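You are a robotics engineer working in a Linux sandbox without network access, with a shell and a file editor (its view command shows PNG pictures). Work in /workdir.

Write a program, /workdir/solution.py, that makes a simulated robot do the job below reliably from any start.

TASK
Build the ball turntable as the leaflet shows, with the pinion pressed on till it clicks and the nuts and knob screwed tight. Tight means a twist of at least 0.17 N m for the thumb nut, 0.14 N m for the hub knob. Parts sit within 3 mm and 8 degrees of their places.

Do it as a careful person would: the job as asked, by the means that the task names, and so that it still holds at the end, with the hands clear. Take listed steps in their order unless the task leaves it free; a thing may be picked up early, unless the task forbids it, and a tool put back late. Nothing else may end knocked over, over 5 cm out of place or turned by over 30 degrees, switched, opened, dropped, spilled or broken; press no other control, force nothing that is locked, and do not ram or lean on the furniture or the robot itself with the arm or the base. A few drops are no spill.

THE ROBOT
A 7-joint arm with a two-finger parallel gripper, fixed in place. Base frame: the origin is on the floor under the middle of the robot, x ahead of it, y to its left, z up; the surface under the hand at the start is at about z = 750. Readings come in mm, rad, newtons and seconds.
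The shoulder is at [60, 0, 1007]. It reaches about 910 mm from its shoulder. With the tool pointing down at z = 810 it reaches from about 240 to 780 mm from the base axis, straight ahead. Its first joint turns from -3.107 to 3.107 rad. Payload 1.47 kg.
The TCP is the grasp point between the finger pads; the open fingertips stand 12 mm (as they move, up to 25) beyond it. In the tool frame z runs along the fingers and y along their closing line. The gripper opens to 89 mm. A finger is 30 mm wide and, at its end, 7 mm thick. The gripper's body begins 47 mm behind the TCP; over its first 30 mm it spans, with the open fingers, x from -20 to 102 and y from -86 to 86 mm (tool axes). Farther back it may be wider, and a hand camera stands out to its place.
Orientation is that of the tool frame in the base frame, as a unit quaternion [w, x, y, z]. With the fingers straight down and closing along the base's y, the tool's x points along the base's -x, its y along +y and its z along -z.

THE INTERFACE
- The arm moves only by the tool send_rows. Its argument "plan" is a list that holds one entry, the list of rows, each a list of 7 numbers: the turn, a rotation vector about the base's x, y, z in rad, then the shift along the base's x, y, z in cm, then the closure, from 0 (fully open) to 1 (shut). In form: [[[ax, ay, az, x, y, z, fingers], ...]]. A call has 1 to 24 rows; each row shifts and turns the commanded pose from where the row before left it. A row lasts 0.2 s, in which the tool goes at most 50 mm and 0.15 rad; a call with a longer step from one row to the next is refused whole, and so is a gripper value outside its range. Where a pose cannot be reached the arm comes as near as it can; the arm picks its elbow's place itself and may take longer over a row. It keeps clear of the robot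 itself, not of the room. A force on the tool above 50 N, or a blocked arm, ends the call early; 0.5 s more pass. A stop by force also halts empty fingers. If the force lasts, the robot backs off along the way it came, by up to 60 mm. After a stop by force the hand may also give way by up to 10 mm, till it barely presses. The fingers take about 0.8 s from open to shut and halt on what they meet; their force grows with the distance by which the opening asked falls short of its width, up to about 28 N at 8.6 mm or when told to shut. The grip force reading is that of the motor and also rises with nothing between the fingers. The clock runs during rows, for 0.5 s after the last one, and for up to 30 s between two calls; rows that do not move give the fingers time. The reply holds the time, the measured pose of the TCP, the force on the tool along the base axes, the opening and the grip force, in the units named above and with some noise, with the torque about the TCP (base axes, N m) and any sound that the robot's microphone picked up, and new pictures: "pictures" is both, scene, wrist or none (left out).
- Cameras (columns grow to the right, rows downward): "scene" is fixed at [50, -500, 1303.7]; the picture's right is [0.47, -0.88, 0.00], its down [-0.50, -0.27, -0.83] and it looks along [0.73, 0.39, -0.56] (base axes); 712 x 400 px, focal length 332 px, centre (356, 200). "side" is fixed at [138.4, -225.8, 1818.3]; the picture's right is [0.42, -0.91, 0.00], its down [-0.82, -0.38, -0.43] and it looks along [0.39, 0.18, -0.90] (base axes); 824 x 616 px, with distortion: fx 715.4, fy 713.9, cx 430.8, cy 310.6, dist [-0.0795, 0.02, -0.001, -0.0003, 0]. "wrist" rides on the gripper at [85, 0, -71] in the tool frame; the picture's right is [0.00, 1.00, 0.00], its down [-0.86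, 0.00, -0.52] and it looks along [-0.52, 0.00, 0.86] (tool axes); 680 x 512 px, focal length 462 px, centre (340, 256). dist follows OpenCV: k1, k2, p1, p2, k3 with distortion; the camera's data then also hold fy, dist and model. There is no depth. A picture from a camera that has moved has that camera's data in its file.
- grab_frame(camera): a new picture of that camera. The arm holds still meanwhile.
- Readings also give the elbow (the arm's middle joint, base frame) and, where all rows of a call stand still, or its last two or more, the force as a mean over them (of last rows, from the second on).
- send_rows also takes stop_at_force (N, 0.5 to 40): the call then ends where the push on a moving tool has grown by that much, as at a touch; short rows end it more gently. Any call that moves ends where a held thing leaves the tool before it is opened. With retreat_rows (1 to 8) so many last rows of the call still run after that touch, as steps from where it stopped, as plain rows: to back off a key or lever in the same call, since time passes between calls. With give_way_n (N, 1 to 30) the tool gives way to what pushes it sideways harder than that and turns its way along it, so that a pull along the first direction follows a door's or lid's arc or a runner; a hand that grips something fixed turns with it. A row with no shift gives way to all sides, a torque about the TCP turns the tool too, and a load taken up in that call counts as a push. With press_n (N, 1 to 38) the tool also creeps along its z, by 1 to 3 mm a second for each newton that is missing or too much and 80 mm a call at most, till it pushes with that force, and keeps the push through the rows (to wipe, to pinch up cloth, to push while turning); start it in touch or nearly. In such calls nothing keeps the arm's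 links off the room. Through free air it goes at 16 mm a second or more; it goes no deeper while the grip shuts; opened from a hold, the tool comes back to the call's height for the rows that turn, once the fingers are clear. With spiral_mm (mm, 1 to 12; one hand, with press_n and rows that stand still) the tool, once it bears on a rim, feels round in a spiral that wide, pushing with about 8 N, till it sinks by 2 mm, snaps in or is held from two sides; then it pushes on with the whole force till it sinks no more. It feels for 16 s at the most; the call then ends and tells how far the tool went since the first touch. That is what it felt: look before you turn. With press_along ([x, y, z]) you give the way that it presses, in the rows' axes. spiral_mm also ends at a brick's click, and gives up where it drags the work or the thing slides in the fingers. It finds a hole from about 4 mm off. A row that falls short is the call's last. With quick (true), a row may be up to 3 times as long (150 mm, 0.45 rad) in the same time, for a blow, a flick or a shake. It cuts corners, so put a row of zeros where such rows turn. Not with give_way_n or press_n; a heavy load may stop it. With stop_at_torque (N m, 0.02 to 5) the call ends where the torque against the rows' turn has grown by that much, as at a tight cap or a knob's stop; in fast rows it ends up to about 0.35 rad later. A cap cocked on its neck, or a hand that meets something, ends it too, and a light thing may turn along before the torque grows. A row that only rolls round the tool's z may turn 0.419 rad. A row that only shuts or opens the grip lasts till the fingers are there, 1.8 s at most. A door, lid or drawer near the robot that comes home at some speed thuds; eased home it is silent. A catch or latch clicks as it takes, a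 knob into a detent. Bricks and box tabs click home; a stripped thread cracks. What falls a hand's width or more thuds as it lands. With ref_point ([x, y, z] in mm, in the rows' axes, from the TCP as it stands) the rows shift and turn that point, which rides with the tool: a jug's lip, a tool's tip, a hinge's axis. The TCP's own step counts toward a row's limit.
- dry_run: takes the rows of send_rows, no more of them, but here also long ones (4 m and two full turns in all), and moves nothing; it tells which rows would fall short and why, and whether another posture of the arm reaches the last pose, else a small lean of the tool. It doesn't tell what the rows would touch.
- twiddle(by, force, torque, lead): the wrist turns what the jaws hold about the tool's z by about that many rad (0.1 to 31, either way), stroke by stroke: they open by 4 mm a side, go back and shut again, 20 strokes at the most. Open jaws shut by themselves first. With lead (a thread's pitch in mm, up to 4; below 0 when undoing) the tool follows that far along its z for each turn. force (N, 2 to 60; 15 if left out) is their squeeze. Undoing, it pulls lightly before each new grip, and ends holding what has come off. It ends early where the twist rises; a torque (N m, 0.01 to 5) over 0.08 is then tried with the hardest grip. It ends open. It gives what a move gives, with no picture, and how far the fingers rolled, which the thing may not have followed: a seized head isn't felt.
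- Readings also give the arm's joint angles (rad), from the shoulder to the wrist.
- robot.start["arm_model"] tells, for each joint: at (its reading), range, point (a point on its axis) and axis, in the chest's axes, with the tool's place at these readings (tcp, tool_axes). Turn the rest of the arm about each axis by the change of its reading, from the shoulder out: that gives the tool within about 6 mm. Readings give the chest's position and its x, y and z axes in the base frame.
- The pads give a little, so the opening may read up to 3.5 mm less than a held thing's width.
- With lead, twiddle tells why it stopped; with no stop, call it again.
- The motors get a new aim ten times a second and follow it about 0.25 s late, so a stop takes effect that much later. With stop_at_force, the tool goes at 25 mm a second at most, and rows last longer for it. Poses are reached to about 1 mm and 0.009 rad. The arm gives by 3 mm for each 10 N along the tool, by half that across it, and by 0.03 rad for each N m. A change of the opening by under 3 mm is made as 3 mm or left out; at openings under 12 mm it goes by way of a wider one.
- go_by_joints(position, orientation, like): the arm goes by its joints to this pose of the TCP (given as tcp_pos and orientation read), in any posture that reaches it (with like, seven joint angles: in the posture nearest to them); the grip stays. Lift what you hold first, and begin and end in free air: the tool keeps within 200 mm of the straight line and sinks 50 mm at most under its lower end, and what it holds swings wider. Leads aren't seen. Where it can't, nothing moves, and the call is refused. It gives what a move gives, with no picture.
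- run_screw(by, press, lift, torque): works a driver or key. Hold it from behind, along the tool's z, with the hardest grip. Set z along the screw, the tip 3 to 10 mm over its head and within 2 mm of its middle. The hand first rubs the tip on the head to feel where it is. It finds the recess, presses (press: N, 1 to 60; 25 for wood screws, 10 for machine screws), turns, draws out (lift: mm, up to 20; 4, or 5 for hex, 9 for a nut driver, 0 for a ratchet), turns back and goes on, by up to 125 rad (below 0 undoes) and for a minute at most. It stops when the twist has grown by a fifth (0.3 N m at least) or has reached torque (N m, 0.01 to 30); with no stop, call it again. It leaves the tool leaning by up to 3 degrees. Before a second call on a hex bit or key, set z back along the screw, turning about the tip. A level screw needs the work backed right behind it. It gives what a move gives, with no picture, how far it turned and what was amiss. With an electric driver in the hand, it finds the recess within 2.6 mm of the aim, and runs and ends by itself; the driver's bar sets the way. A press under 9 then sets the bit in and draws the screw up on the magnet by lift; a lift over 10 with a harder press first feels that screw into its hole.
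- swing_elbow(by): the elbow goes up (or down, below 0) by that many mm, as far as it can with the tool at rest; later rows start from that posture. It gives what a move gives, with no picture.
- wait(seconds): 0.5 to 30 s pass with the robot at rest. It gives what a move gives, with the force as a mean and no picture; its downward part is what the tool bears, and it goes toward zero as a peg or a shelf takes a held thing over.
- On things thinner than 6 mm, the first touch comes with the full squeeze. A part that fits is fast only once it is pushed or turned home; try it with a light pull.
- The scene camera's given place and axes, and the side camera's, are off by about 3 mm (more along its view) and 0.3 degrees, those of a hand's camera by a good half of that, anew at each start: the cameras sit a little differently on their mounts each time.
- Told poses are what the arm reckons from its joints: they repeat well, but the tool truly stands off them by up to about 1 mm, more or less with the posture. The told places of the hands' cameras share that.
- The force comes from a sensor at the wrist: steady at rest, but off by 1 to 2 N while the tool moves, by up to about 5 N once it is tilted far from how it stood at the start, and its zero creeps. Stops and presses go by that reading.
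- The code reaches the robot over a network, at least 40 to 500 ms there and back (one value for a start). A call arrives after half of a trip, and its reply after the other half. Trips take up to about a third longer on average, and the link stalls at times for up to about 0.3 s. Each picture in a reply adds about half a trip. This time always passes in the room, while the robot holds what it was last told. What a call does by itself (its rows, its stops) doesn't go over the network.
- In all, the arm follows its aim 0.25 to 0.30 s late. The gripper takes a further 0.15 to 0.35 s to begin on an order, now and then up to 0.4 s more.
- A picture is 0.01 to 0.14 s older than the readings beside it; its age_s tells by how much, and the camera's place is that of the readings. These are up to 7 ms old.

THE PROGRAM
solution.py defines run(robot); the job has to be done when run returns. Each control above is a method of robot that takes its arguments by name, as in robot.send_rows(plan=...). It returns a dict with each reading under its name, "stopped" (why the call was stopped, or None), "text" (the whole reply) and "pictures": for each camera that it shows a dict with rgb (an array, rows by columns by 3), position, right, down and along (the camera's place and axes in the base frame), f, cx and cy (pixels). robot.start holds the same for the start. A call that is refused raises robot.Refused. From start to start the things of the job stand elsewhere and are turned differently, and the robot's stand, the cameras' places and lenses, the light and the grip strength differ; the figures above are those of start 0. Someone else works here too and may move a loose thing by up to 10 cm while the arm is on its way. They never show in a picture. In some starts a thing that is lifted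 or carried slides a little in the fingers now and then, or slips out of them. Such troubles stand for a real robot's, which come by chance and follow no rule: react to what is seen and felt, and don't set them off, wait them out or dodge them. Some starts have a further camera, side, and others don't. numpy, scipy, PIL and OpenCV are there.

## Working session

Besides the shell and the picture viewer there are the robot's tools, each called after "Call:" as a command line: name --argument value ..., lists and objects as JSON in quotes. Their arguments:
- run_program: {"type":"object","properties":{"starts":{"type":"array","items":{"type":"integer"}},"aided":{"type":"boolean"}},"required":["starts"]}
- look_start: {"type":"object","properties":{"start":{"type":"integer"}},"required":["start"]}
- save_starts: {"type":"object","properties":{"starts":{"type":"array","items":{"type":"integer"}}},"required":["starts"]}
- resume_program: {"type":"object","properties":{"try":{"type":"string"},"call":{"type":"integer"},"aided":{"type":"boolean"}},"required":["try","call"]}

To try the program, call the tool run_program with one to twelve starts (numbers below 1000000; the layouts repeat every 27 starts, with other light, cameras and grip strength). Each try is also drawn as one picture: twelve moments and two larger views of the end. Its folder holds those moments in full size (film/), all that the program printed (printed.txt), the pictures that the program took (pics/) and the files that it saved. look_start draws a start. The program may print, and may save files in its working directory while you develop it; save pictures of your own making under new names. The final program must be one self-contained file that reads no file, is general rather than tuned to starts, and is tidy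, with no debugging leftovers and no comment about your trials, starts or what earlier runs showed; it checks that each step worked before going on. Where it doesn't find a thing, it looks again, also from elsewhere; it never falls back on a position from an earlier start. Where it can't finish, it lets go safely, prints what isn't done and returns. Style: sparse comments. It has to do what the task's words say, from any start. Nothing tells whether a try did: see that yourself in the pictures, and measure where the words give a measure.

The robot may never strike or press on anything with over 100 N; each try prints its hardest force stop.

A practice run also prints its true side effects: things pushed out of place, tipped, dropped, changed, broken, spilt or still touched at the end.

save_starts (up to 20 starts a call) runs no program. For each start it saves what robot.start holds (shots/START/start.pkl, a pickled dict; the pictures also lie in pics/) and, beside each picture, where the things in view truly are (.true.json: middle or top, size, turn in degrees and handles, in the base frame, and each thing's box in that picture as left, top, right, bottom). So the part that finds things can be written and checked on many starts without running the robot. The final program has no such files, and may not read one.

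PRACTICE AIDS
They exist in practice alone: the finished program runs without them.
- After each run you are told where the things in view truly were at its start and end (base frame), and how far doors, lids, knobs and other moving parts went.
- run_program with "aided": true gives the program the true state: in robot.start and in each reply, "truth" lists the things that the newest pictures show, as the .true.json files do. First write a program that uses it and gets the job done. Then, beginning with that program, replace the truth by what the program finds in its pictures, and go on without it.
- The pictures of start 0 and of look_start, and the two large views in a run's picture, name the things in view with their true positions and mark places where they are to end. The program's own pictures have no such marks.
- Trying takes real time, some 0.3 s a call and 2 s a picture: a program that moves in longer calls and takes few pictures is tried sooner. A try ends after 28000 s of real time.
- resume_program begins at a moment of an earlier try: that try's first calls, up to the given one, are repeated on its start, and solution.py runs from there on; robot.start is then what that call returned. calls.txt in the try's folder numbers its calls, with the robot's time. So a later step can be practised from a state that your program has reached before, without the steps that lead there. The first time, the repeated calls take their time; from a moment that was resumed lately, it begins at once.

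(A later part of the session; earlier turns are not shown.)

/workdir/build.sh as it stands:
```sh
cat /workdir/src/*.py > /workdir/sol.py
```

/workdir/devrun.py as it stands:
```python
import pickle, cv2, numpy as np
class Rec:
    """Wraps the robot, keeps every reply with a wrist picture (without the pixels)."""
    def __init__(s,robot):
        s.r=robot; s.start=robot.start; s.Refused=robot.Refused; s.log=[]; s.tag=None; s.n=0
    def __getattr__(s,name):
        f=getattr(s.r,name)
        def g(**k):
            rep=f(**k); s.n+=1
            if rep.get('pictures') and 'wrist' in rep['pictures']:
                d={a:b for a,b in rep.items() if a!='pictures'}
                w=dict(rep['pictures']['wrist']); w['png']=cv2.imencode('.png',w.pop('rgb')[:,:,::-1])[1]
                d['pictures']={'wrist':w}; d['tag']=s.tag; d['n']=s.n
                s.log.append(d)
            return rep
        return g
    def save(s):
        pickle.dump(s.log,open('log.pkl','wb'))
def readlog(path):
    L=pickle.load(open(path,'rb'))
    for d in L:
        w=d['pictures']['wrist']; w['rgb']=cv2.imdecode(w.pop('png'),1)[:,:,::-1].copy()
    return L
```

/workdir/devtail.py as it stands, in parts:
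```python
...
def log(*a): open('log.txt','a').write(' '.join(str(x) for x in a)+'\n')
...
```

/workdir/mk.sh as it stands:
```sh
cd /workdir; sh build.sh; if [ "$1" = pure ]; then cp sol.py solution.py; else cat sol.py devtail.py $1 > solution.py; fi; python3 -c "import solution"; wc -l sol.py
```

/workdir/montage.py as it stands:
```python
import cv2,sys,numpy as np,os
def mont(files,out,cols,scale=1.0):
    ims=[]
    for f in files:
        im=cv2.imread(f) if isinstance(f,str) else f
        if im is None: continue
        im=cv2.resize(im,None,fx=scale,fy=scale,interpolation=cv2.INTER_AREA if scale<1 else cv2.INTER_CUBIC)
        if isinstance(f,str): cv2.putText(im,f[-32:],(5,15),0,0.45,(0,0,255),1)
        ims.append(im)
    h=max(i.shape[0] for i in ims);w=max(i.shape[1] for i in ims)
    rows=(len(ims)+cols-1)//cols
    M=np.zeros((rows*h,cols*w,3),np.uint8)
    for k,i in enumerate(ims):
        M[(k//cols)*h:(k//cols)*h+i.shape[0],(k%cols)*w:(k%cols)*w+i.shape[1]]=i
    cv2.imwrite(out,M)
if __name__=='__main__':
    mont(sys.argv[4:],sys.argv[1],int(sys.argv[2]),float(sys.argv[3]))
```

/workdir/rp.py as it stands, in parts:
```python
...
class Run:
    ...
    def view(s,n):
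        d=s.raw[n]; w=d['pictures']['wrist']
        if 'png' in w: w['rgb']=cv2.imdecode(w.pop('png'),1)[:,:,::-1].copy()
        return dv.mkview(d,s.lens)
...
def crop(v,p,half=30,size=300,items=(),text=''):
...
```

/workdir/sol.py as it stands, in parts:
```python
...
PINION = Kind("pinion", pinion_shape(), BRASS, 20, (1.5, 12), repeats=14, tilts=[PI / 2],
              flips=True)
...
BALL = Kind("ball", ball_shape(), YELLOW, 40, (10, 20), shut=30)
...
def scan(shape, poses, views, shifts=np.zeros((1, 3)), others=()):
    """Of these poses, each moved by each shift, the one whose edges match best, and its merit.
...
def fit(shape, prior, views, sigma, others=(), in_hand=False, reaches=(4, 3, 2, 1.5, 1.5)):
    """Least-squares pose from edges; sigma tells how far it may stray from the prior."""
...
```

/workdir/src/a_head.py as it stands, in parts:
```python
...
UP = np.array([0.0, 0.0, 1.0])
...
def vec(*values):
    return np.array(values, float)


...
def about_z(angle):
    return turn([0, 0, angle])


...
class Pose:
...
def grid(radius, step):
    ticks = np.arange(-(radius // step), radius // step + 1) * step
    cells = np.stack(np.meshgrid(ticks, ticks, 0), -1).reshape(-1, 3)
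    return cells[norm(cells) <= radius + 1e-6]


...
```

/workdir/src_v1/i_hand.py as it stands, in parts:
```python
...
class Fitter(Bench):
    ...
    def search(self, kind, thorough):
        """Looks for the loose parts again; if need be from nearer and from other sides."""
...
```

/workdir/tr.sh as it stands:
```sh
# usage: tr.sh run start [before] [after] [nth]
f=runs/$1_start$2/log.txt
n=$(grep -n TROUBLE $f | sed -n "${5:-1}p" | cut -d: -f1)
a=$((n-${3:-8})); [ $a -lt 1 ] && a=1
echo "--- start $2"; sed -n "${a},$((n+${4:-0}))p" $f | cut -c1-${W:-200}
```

View /workdir/runs/028_start125/film.png

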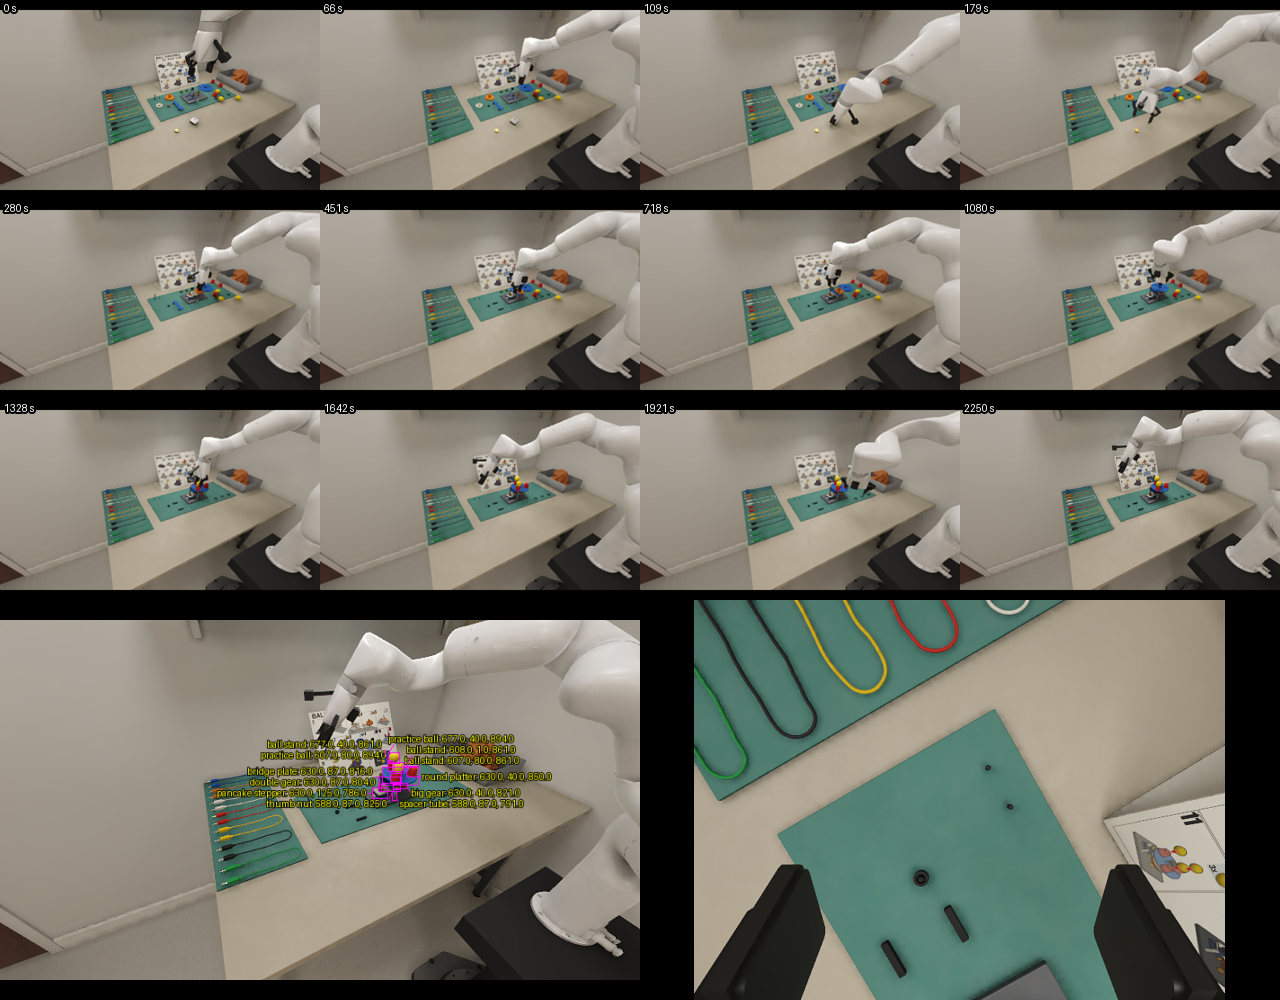

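```bash
cd /workdir && ls runs/028_start125/film | head -30; cat > v.py <<'EOF'
from rp import *
import glob
r=Run('028',125); p=vec(508,-81,776)
ims=[crop(r.view(n),p,110,260,text=f"{n} t{r.raw[n]['time']:.0f}") for n in (6,110,156,250,262,269,275,297)]
for f in sorted(glob.glob(r.dir+'/film/*.png'))[4:8]:
    im=cv2.imread(f); h,w=im.shape[:2]; ims.append(cv2.resize(im[int(h*.33):int(h*.62),int(w*.6):int(w*.6)+int(h*.29)],(260,260),interpolation=cv2.INTER_CUBIC))
mont(ims,'pics/x.png',4)
EOF
python3 v.py
```

```text
00_0s.png
01_66s.png
02_109s.png
03_179s.png
04_280s.png
05_451s.png
06_718s.png
07_1080s.png
08_1328s.png
09_1642s.png
10_1921s.png
11_2250s.png
```

View /workdir/pics/x.png

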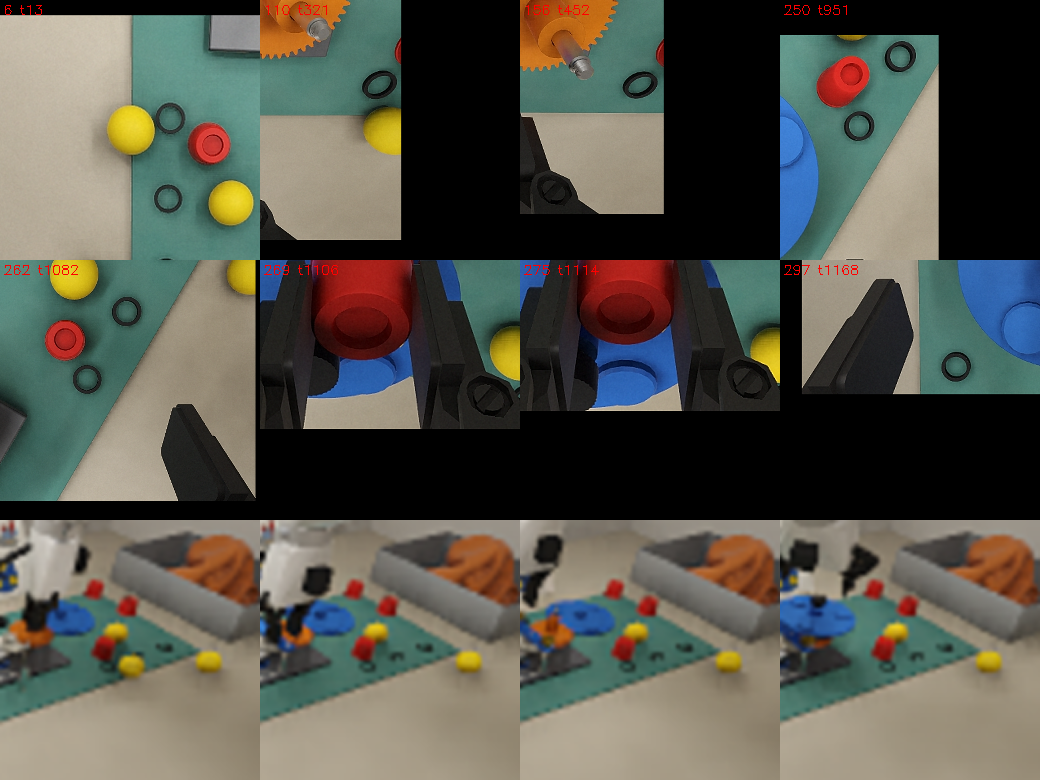

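```bash
cd /workdir && grep "^  #" runs/028_start125/log.txt | awk '{n=substr($1,2)+0; if(n>=108&&n<=157) print}' | sed 's/ F \[.*gap [0-9.]*//; s/stop_at=[0-9]*//; s/  */ /g' | cut -c1-70 | awk 'NR%2==1||/heard|go_by/' | tr '\n' ';'; echo; grep -c heard runs/028_start125/log.txt; grep heard runs/028_start125/log.txt | cut -c1-140; for d in runs/*_start{17,44,71,98}; do echo $d; [ -f $d/log.txt ] && grep "meas ball \[\|MISS ball \[" $d/log.txt | cut -c1-60 | grep " 5[01][0-9]\."; done 2>/dev/null
```

```text
 #108 2 t=316 [546.6 113.7 824.8] ; #110 10 pic t=321 [582.1 87.3 891.8] ; #112 2 t=324 [582.4 87. 884.6] ; #114 2 t=327 [582. 86.9 883.8] ; #116 2 pic t=334 [582.4 87. 826.1] ; #118 3 t=338 [582. 87.2 838. ] ; #120 15 pic t=344 [562.9 130.8 858.7] ; #122 5 pic t=363 [723.2 370.8 835.5] ; #124 3 t=378 [732.8 370.7 811.7] ; #126 2 t=382 [732.6 370.6 821.5] ; #128 24 t=390 [683.2 107. 905.5] ; #130 1 t=393 [678. 80.4 882.1] ; #132 20 t=400 [679.3 80.3 823.9] ; #134 2 t=403 [678.9 80.4 821.8] ; #136 3 pic t=407 [686.6 69. 859.5] ; #138 10 pic t=415 [586.9 204.6 833.7] ; #140 1 t=423 [559.9 255.4 805.6] ; #142 2 t=427 [559.8 256.4 790.1] ; #144 3 pic t=430 [559.8 255.3 814. ] ; #146 1 t=436 [600.4 87. 850.8] ; #148 2 t=439 [601.4 87.2 851. ] ; #150 2 t=442 [601.5 87.2 851. ] ; #152 5 t=445 [602.2 86.6 839.2] ; #154 2 t=449 [602.4 86.9 838.3] heard=thud, thud; #156 3 pic t=452 [601.6 86.7 878.8] ;
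2
  #83  12 press_n=22  t=232 [630.7 121.8 830.3] F [-9.8 -2.5 23.2] gap 0.0  heard=snap
  #154  2   t=449 [602.4  86.9 838.3] F [ 0.1 -0.6  0.1] gap 33.2  heard=thud, thud
runs/007_start17
runs/*_start44
runs/*_start71
runs/*_start98
```

```bash
cd /workdir && cat > solution.py <<'EOF'
def run(robot):
    for _ in range(45):
        r = robot.wait(seconds=30)
        if r.get("heard"):
            print(r["time"], r["heard"])
EOF
```

```text
(no output)
```

Call:
run_program --starts '[17,44,125]' --aided true

```text
start 17: the program ran to its end; ended at 1375 s after 45 calls; force stops 0; side effects: none; picture: runs/029_start17/film.png
truly, at the start (base frame, mm): pancake stepper middle [414.0, 244.0, 768.0], turned 17.0 degrees; double gear middle [652.0, 375.0, 765.0], turned -90.0 degrees; ball bearing middle [618.0, 315.0, 767.0], turned -90.0 degrees; big gear middle [708.0, 258.0, 774.0], turned -90.0 degrees; spacer tube middle [743.0, 370.0, 779.0], turned 28.0 degrees; spacer tube middle [553.0, 113.0, 779.0], turned 0.0 degrees; bridge plate middle [588.0, 255.0, 767.0], turned 0.0 degrees; round platter middle [709.0, -111.0, 766.0], turned -163.0 degrees; ball stand middle [755.0, -247.0, 771.0], turned 176.0 degrees; practice ball middle [508.0, -81.0, 776.0], turned -65.0 degrees; ball stand middle [670.0, -254.0, 771.0], turned -94.0 degrees; practice ball middle [467.0, -223.0, 770.0], turned 178.0 degrees; ball stand middle [577.0, -91.0, 771.0], turned 146.0 degrees; practice ball middle [598.0, -141.0, 776.0], turned 122.0 degrees; thumb nut middle [732.0, 130.0, 762.0], turned -90.0 degrees; thumb nut middle [732.0, 75.0, 762.0], turned -90.0 degrees
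truly, at the end (base frame, mm): pancake stepper middle [414.0, 244.0, 768.0], turned 17.0 degrees; double gear middle [652.0, 375.0, 765.0], turned -90.0 degrees; ball bearing middle [618.0, 315.0, 767.0], turned -90.0 degrees; big gear middle [708.0, 258.0, 774.0], turned -90.0 degrees; spacer tube middle [743.0, 370.0, 779.0], turned 28.0 degrees; spacer tube middle [553.0, 113.0, 779.0], turned 0.0 degrees; bridge plate middle [588.0, 255.0, 767.0], turned 0.0 degrees; round platter middle [709.0, -111.0, 766.0], turned -163.0 degrees; ball stand middle [755.0, -247.0, 771.0], turned 176.0 degrees; practice ball middle [508.0, -81.0, 776.0], turned -65.0 degrees; ball stand middle [670.0, -254.0, 771.0], turned -94.0 degrees; practice ball middle [467.0, -223.0, 770.0], turned 178.0 degrees; ball stand middle [577.0, -91.0, 771.0], turned 146.0 degrees; practice ball middle [598.0, -141.0, 776.0], turned 122.0 degrees; thumb nut middle [732.0, 130.0, 762.0], turned -90.0 degrees; thumb nut middle [732.0, 75.0, 762.0], turned -90.0 degrees

start 44: the program ran to its end; ended at 1392 s after 45 calls; force stops 0; side effects: none; picture: runs/029_start44/film.png
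truly, at the start (base frame, mm): pancake stepper middle [414.0, 244.0, 768.0], turned 17.0 degrees; double gear middle [652.0, 375.0, 765.0], turned -90.0 degrees; ball bearing middle [618.0, 315.0, 767.0], turned -90.0 degrees; big gear middle [708.0, 258.0, 774.0], turned -90.0 degrees; spacer tube middle [743.0, 370.0, 779.0], turned 28.0 degrees; spacer tube middle [553.0, 113.0, 779.0], turned 0.0 degrees; bridge plate middle [588.0, 255.0, 767.0], turned 0.0 degrees; round platter middle [709.0, -111.0, 766.0], turned -163.0 degrees; ball stand middle [755.0, -247.0, 771.0], turned 176.0 degrees; practice ball middle [508.0, -81.0, 776.0], turned -65.0 degrees; ball stand middle [670.0, -254.0, 771.0], turned -94.0 degrees; practice ball middle [467.0, -223.0, 770.0], turned 178.0 degrees; ball stand middle [577.0, -91.0, 771.0], turned 146.0 degrees; practice ball middle [598.0, -141.0, 776.0], turned 122.0 degrees; thumb nut middle [732.0, 130.0, 762.0], turned -90.0 degrees; thumb nut middle [732.0, 75.0, 762.0], turned -90.0 degrees
truly, at the end (base frame, mm): pancake stepper middle [414.0, 244.0, 768.0], turned 17.0 degrees; double gear middle [652.0, 375.0, 765.0], turned -90.0 degrees; ball bearing middle [618.0, 315.0, 767.0], turned -90.0 degrees; big gear middle [708.0, 258.0, 774.0], turned -90.0 degrees; spacer tube middle [743.0, 370.0, 779.0], turned 28.0 degrees; spacer tube middle [553.0, 113.0, 779.0], turned 0.0 degrees; bridge plate middle [588.0, 255.0, 767.0], turned 0.0 degrees; round platter middle [709.0, -111.0, 766.0], turned -163.0 degrees; ball stand middle [755.0, -247.0, 771.0], turned 176.0 degrees; practice ball middle [508.0, -81.0, 776.0], turned -65.0 degrees; ball stand middle [670.0, -254.0, 771.0], turned -94.0 degrees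; practice ball middle [467.0, -223.0, 770.0], turned 178.0 degrees; ball stand middle [577.0, -91.0, 771.0], turned 146.0 degrees; practice ball middle [598.0, -141.0, 776.0], turned 122.0 degrees; thumb nut middle [732.0, 130.0, 762.0], turned -90.0 degrees; thumb nut middle [732.0, 75.0, 762.0], turned -90.0 degrees

start 125: the program ran to its end; ended at 1395 s after 45 calls; force stops 0; side effects: none; picture: runs/029_start125/film.png
truly, at the start (base frame, mm): pancake stepper middle [414.0, 244.0, 768.0], turned 17.0 degrees; double gear middle [652.0, 375.0, 765.0], turned -90.0 degrees; ball bearing middle [618.0, 315.0, 767.0], turned -90.0 degrees; big gear middle [708.0, 258.0, 774.0], turned -90.0 degrees; spacer tube middle [743.0, 370.0, 779.0], turned 28.0 degrees; spacer tube middle [553.0, 113.0, 779.0], turned 0.0 degrees; bridge plate middle [588.0, 255.0, 767.0], turned 0.0 degrees; round platter middle [709.0, -111.0, 766.0], turned -163.0 degrees; ball stand middle [755.0, -247.0, 771.0], turned 176.0 degrees; practice ball middle [508.0, -81.0, 776.0], turned -65.0 degrees; ball stand middle [670.0, -254.0, 771.0], turned -94.0 degrees; practice ball middle [467.0, -223.0, 770.0], turned 178.0 degrees; ball stand middle [577.0, -91.0, 771.0], turned 146.0 degrees; practice ball middle [598.0, -141.0, 776.0], turned 122.0 degrees; thumb nut middle [732.0, 130.0, 762.0], turned -90.0 degrees; thumb nut middle [732.0, 75.0, 762.0], turned -90.0 degrees
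truly, at the end (base frame, mm): pancake stepper middle [414.0, 244.0, 768.0], turned 17.0 degrees; double gear middle [652.0, 375.0, 765.0], turned -90.0 degrees; ball bearing middle [618.0, 315.0, 767.0], turned -90.0 degrees; big gear middle [708.0, 258.0, 774.0], turned -90.0 degrees; spacer tube middle [743.0, 370.0, 779.0], turned 28.0 degrees; spacer tube middle [553.0, 113.0, 779.0], turned 0.0 degrees; bridge plate middle [588.0, 255.0, 767.0], turned 0.0 degrees; round platter middle [709.0, -111.0, 766.0], turned -163.0 degrees; ball stand middle [755.0, -247.0, 771.0], turned 176.0 degrees; practice ball middle [508.0, -81.0, 776.0], turned -65.0 degrees; ball stand middle [670.0, -254.0, 771.0], turned -94.0 degrees; practice ball middle [467.0, -223.0, 770.0], turned 178.0 degrees; ball stand middle [577.0, -91.0, 771.0], turned 146.0 degrees; practice ball middle [598.0, -141.0, 776.0], turned 122.0 degrees; thumb nut middle [732.0, 130.0, 762.0], turned -90.0 degrees; thumb nut middle [732.0, 75.0, 762.0], turned -90.0 degrees
```

```bash
cd /workdir && sh mk.sh
```

```text
1676 sol.py
```

```bash
cd /workdir && cat > v.py <<'EOF'
from rp import *
import glob
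r=Run('028',125); p=vec(508,-81,756)
for ns in ((5,),(6,),(110,)):
    vs=[r.view(n) for n in ns]
    po,_=scan(BALL.shape,[Pose(p)],vs,grid(8,.3)); f=fit(BALL.shape,po,vs,(3,3,.01,.001,.001,.001)); print(ns,f.pose.p,round(f.support,2),f.count)
for f in sorted(glob.glob(r.dir+'/film/*.png'))[:5]:
    im=cv2.imread(f).astype(np.float32); y=np.clip((im[...,2]+im[...,1])/2-im[...,0]-55,0,40)
    k,lab,st,c=cv2.connectedComponentsWithStats((y>10).astype(np.uint8)); out=[]
    for i in range(1,k):
        if st[i,4]>25 and c[i][0]>im.shape[1]*.66 and c[i][1]>im.shape[0]*.46:
            m=cv2.dilate((lab==i).astype(np.uint8),np.ones((3,3)))*y; ys,xs=np.mgrid[:m.shape[0],:m.shape[1]]; out.append((round(float((m*xs).sum()/m.sum()),2),round(float((m*ys).sum()/m.sum()),2)))
    print(f[-12:],im.shape,out)
print([ (n,r.raw[n].get('elbow')) for n in (153,156) if n in r.raw])
EOF
python3 v.py; grep -v "^  #" runs/028_start125/log.txt | sed -n '1,4p' | cut -c1-600;  grep "#15[0-6]" runs/028_start125/log.txt | cut -c1-120
```

```text
(5,) [508.63 -81.36 756.  ] 1.0 99
(6,) [508.69 -80.94 756.  ] 1.0 99
(110,) [508.04 -81.28 756.  ] 0.93 59
lm/00_0s.png (400, 640, 3) [(475.85, 194.84), (441.92, 196.97)]
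m/01_66s.png (400, 640, 3) [(475.98, 194.6), (441.83, 196.56)]
/02_109s.png (400, 640, 3) []
/03_179s.png (400, 640, 3) [(475.94, 194.72), (441.87, 196.61)]
/04_280s.png (400, 640, 3) [(475.95, 194.63), (441.81, 196.63)]
[(153, [222.0, 35.1, 1254.1]), (156, [209.2, 31.9, 1263.2])]
== base
LIST earing [618 315 767] t0 m0.86; bridge [588 255 767] t0 m0.81; ball [ 598 -141  777] t0 m0.80; ball [509 -81 777] t0 m0.77; mb nut [733  75 762] t0 m0.74; ball [ 468 -223  770] t0 m0.73; mb nut [733 130 762] t0 m0.73;  stand [577 -91 772] t0 m0.72;  stand [ 756 -246  772] t0 m0.70; knob [733  15 764] t0 m0.70;  stand [ 671 -253  772] t0 m0.69; motor [417 244 768] t0 m0.68; r tube [553 113 779] t0 m0.65; e gear [652 375 765] t0 m0.61; pinion [404 378 755] t0 m0.59; latter [ 710 -111  766] t0 m0.58; g gear [709 258 774] t0 m0.54; r tube [743 370 779] t0 m0.51
DONE base t=24 cpu=23
== bearing
  #150  2   t=442 [601.5  87.2 851. ] F [-0.2 -0.5 -0.2] gap 24.0  
  #151  2   t=443 [602.4  87.2 850.6] F [ 0.2 -0.6  0. ] gap 24.0  
  #152  5 stop_at=5  t=445 [602.2  86.6 839.2] F [-0.1 -0.6  1.3] gap 24.0  
  #153  2  pic t=446 [602.   86.6 839.2] F [ 0.4 -0.4  1.4] gap 24.0  
  #154  2   t=449 [602.4  86.9 838.3] F [ 0.1 -0.6  0.1] gap 33.2  heard=thud, thud
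  #155  4   t=451 [602.2  87.  850.5] F [ 0.  -0.5  0.1] gap 33.2  
  #156  3  pic t=452 [601.6  86.7 878.8] F [ 0.  -0.6 -0.1] gap 33.2  
```

```bash
cd /workdir && W=130 sh tr.sh 028 131 6 0 1; W=135 sh tr.sh 028 128 24 0 1 | grep -v "#.* [12]   t"; W=135 sh tr.sh 028 128 8 0 2| grep -v "#.* [12]   t"; awk '/^== pinion/,/^== big gear/' runs/028_start134/log.txt | grep -v "  #" | sed 's/LIST.*\(pinion[^;]*\).*/LIST \1/' | cut -c1-120 | head -24
```

```text
--- start 131
  #314  19  pic t=1158 [515.7 -81.6 829.5] F [-0.2 -0.7 -0.4] gap 58.1  
    meas ball [515.  -82.7 756.2] t[0. 0.] y0.2 tilt 0.00 m 0.79
    plan [515.  -82.7 790.6] t[0. 0.] y150.2 INV 58 
  #315  1   t=1161 [515.6 -81.6 829.5] F [-0.3 -0.3 -0.4] gap 58.1  
  #316  5 stop_at=6  t=1163 [516.2 -82.8 798.2] F [-1.3 -1.7 -0.2] gap 57.5 STOP row 5: force 
  #317  4   t=1165 [514.  -81.4 829.1] F [-0.5 -0.4 -0.6] gap 58.1  
TROUBLE in take the hand met something
--- start 128
  #277  2 stop_at=15  t=1043 [ 672.4 -379.9  804.5] F [-0.8 -0.2 -0.8] gap 32.3  
  #278  3  pic t=1044 [ 672.4 -379.9  819.2] F [ 0.2 -0.3 -0.1] gap 32.3  
    hold [-3.2  0.1 39.1] sup 0.62 n 142 world [ 676.5 -382.2  780.2] t[ 0.2 -0.1] y0.0
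  #279  22  pic t=1050 [ 672.5 -110.9  897.4] F [ 0.2 -0.3 -0.1] gap 32.3  
    hold [-3.   0.2 39.1] sup 0.77 n 142 world [ 677.3 -109.7  858.5] t[ 0.1 -0.4] y45.3
    follow platter [ 630.  -109.9  839.9] t[ 0.  -0.1] y-0.2 sup 0.74 n 98
    lined up, height 6.2 drop 0 tool [ 671.8 -111.4  890.7] t[  2.7 -10.8] y-165.7 INV
  #282  3 stop_at=5  t=1054 [ 671.6 -111.7  886.3] F [-0.1 -0.5 -0.3] gap 32.3 STOP row 3: force 
  #283  2  pic t=1055 [ 671.9 -111.7  886.8] F [ 0.1 -0.4 -0.3] gap 32.3  
    hold [-3.2  0.1 39.2] sup 0.80 n 142 world [ 676.3 -110.7  847.7] t[-0.1  0.2] y44.8
    height 2.1
  #284  6 press_n=8 spiral_=3  t=1067 [ 671.8 -107.3  882.8] F [-1.6 -0.5  2.1] gap 32.3 STOP row 6: it sank and bears again, or is hel
  #285  2  pic t=1068 [ 671.8 -107.2  882.8] F [-0.5 -0.7  2. ] gap 32.3  
    hold [-4.4  0.1 39.7] sup 0.73 n 142 world [ 675.4 -106.1  843. ] t[-0.  2.] y44.0
    height -2.6
  #287  4   t=1072 [ 670.6 -107.7  893.6] F [ 0.4 -0.2 -0.4] gap 42.2  
  #288  3  pic t=1073 [ 664.4 -109.6  921.1] F [ 0.3 -0.4 -0.1] gap 42.2  
  #289  9  pic t=1076 [ 633.7 -134.8  927.1] F [-0.1 -0.2 -0.3] gap 88.9  
    at_seat ball stand [ 0.2  2.4 11.3] [ 676.5 -107.6  856.9] t[ 0. -0.] y-0.2 m 0.34
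  #290  19  pic t=1081 [ 682.8 -120.   942.9] F [ 0.4 -0.6  0. ] gap 88.9  
    at_seat ball stand [-0.5  4.3  0.4] [ 675.8 -105.7  846. ] t[0.5 0.3] y-0.0 m 0.70
TROUBLE in fit_part it doesn't sit right
--- start 128
    height -2.2
  #310  3   t=1137 [ 677.1 -105.7  895.2] F [ 0.3 -0.4 -0.1] gap 42.2  
  #311  3  pic t=1139 [ 677.1 -106.2  923.8] F [ 0.3 -0.3 -0.4] gap 42.2  
  #312  10  pic t=1142 [ 632.5 -134.8  927.4] F [ 0.1 -0.5 -0.2] gap 88.9  
    at_seat ball stand [0.3 3.7 8.3] [ 676.1 -106.3  853.9] t[ 1.8 -0.7] y0.2 m 0.35
  #313  19  pic t=1147 [ 681.8 -120.6  942.9] F [ 0.4 -0.5 -0.6] gap 88.9  
    at_seat ball stand [-0.3  4.6  0.7] [ 675.5 -105.4  846.2] t[0.8 0.4] y0.3 m 0.69
TROUBLE in fit_part it doesn't sit right
== pinion
    meas pinion [373.9 287.2 749.6] t[-0.  0.] y18.8 tilt 0.00 m 0.76 0.76 0.11
    plan [368.9 294.6 778.9] t[-0.  0.] y-56.2 INV 38 
    MISS pinion [374.  286.9 753.5] t[-0. -0.] y18.7 tilt 0.00 m 0.41 0.40 0.09
TROUBLE in approach it isn't where it was seen
LIST pinion [376 284 756] t0 m0.31
    meas pinion [373.8 287.3 749.2] t[-0. -0.] y18.9 tilt 0.00 m 0.76 0.76 0.10
    plan [368.8 294.8 778.6] t[-0. -0.] y-56.1 INV 38 
    MISS pinion [373.9 287.3 750. ] t[ 0. -0.] y19.1 tilt 0.00 m 0.45 0.40 0.03
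TROUBLE in approach it isn't where it was seen
LIST pinion [376 276 762] t90 m0.21
    meas pinion [374.  287.7 749.7] t[-0.  0.] y18.6 tilt 0.00 m 0.03 0.41 0.06
    plan [369.  295.2 776.7] t[-0.  0.] y-56.4 INV 38 
    MISS pinion [374.  287.7 749.5] t[ 0. -0.] y18.7 tilt 0.00 m 0.43 0.39 0.04
TROUBLE in approach it isn't where it was seen
LIST pinion [375 284 756] t0 m0.06
LIST pinion [375 284 756] t0 m0.06
    meas pinion [373.8 287.5 749.7] t[0.2 0.2] y18.8 tilt 0.01 m 0.69 0.71 0.09
    plan [368.9 294.9 779.1] t[0.2 0.2] y-56.2 INV 38 
    MISS pinion [373.8 287.5 749.5] t[ 0. -0.] y18.8 tilt 0.01 m 0.42 0.36 0.04
TROUBLE in approach it isn't where it was seen
LIST pinion [375 284 756] t0 m0.04
    meas pinion [374.  287.5 749.7] t[-0.  0.] y18.9 tilt 0.00 m 0.60 0.60 0.09
    plan [369.  295.  776.7] t[-0.  0.] y-56.1 INV 38 
```

```bash
cd /workdir && grep "follow platter\|at_seat ball stand\|height\|spiral\|TROUBLE" runs/028_start128/log.txt | tail -32 | cut -c1-110; awk '/^== pinion/,/^== big gear/' runs/028_start134/log.txt | grep -B1 "MISS\|meas" | grep "#" | cut -c1-60 | tr '\n' ';'; cat > v.py <<'EOF'
from rp import *
import re
r=Run('028',134); L=open(r.dir+'/log.txt').read().split('\n'); ims=[]
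ns=[int(re.search(r'#(\d+)',L[i-1]).group(1)) for i,l in enumerate(L) if ('MISS pinion' in l or 'meas pinion' in l) and '#' in L[i-1]]
po=Pose((373.9,287.3,749.6),about_z(np.radians(18.8)))
for n in ns[:2]+ns[-1:]:
    v=r.view(n); ims.append(crop(v,po.p+6*UP,28,330,[(PINION.shape,po)] if 0 else [],text=f'{n} {scan(PINION.shape,[po],[v],grid(1.5,.3))[1]:.2f} {scan(PINION.shape,[po],[v])[1]:.2f}'))
mont(ims,'pics/x.png',3)
EOF
python3 v.py
```

```text
TROUBLE in fit_part it doesn't sit right
    at_seat ball stand [-0.9  4.2  0.6] [ 675.4 -105.8  846.2] t[0.4 0.4] y-0.0 m 0.69
    follow platter [ 629.5 -110.2  839.9] t[ 0.  -0.1] y0.2 sup 0.59 n 150
    lined up, height 6.6 drop 0 tool [ 675.7 -109.6  892.1] t[-0.6  1.5] y-164.5 INV
    height 3.2
  #307  6 press_n=8 spiral_=3  t=1133 [ 676.1 -105.6  883.7] F [ 0.  -0.5  1.2] gap 32.3 STOP row 6: it sank a
    height -2.2
    at_seat ball stand [0.3 3.7 8.3] [ 676.1 -106.3  853.9] t[ 1.8 -0.7] y0.2 m 0.35
    at_seat ball stand [-0.3  4.6  0.7] [ 675.5 -105.4  846.2] t[0.8 0.4] y0.3 m 0.69
TROUBLE in fit_part it doesn't sit right
    at_seat ball stand [-0.1  4.   6. ] [ 675.7 -106.   851.5] t[ 1.4 -0.8] y0.3 m 0.53
    follow platter [ 629.4 -110.2  839.7] t[ 0.  -0.1] y0.1 sup 0.60 n 146
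    lined up, height 7.5 drop 0 tool [ 676.8 -109.9  892.9] t[-0.9  2.5] y-164.9 INV
    height 3.1
  #331  6 press_n=8 spiral_=3  t=1216 [ 674.9 -109.9  885.9] F [10.5  0.4  5.2] gap 31.9  the tool went since 
    height -1.9
    at_seat ball stand [-1.4  0.6  0.1] [ 674.4 -109.5  845.5] t[-0.   0.2] y-0.0 m 0.70
TROUBLE in check_grip it slipped out of the fingers
    at_seat ball stand [0.  2.3 6.6] [606.2 -67.9 852. ] t[ 0.  -0.1] y0.1 m 0.00
TROUBLE in check_grip it slipped out of the fingers
    at_seat ball stand [0.6 0.7 8.2] [606.8 -69.4 853.6] t[ 0. -0.] y0.1 m 0.00
    follow platter [ 629.4 -109.7  839.3] t[ 0. -0.] y0.6 sup 0.84 n 145
    lined up, height 7.4 drop 0 tool [597.4 -65.2 890.7] t[-11.3 -19.8] y150.0 INV
    height -0.0
    at_seat ball stand [0.7 0.  1.4] [606.6 -69.8 846.5] t[ 0.1 -0.1] y0.5 m 0.71
    follow platter [ 629.6 -110.1  839.6] t[-0. -0.] y0.6 sup 0.80 n 69
    lined up, height 7.3 drop 0 tool [ 608.7 -147.6  893.8] t[-1.1  0.4] y-119.5 INV
    height -0.3
    at_seat ball stand [0.6 0.8 1.1] [ 607.5 -149.6  846.4] t[-0.1  0.1] y0.5 m 0.69
    lined up, height 9.0 drop 0 tool [ 675.  -109.6  917.5] t[-0.   0.1] y-150.3 INV
    lined up, height 8.4 drop 0 tool [606.9 -69.3 917.2] t[0. 0.] y-104.8 INV
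    lined up, height 8.2 drop 0 tool [ 607.7 -149.1  916.3] t[-0.1 -0.1] y-119.6 INV
  #62  16  pic t=147 [399.  239.4 824. ] F [0.5 0.  1.1] gap;  #63  8  pic t=151 [368.1 294.  798. ] F [-0.2 -0.1  0.4] g;  #69  20  pic t=200 [402.1 240.6 823.9] F [ 0.8 -0.3  1.4] ;  #70  8  pic t=204 [369.1 294.2 798.4] F [ 0.3 -0.3  0.7] g;  #78  21  pic t=257 [400.8 233.1 828.8] F [ 0.9 -0.2  1.6] ;  #79  8  pic t=261 [368.1 296.5 797.4] F [-0.1 -0.1  0.9] g;  #100  12  pic t=395 [399.4 241.4 823.5] F [0.5 0.4 1.2] ga;  #101  8  pic t=399 [368.3 296.2 798.2] F [-0.3  0.3  0.1] ;  #107  20  pic t=447 [400.1 240.8 823.5] F [0.5 0.6 1.3] ga;  #108  8  pic t=451 [368.6 295.  798.7] F [0.  0.3 0.4] gap;
```

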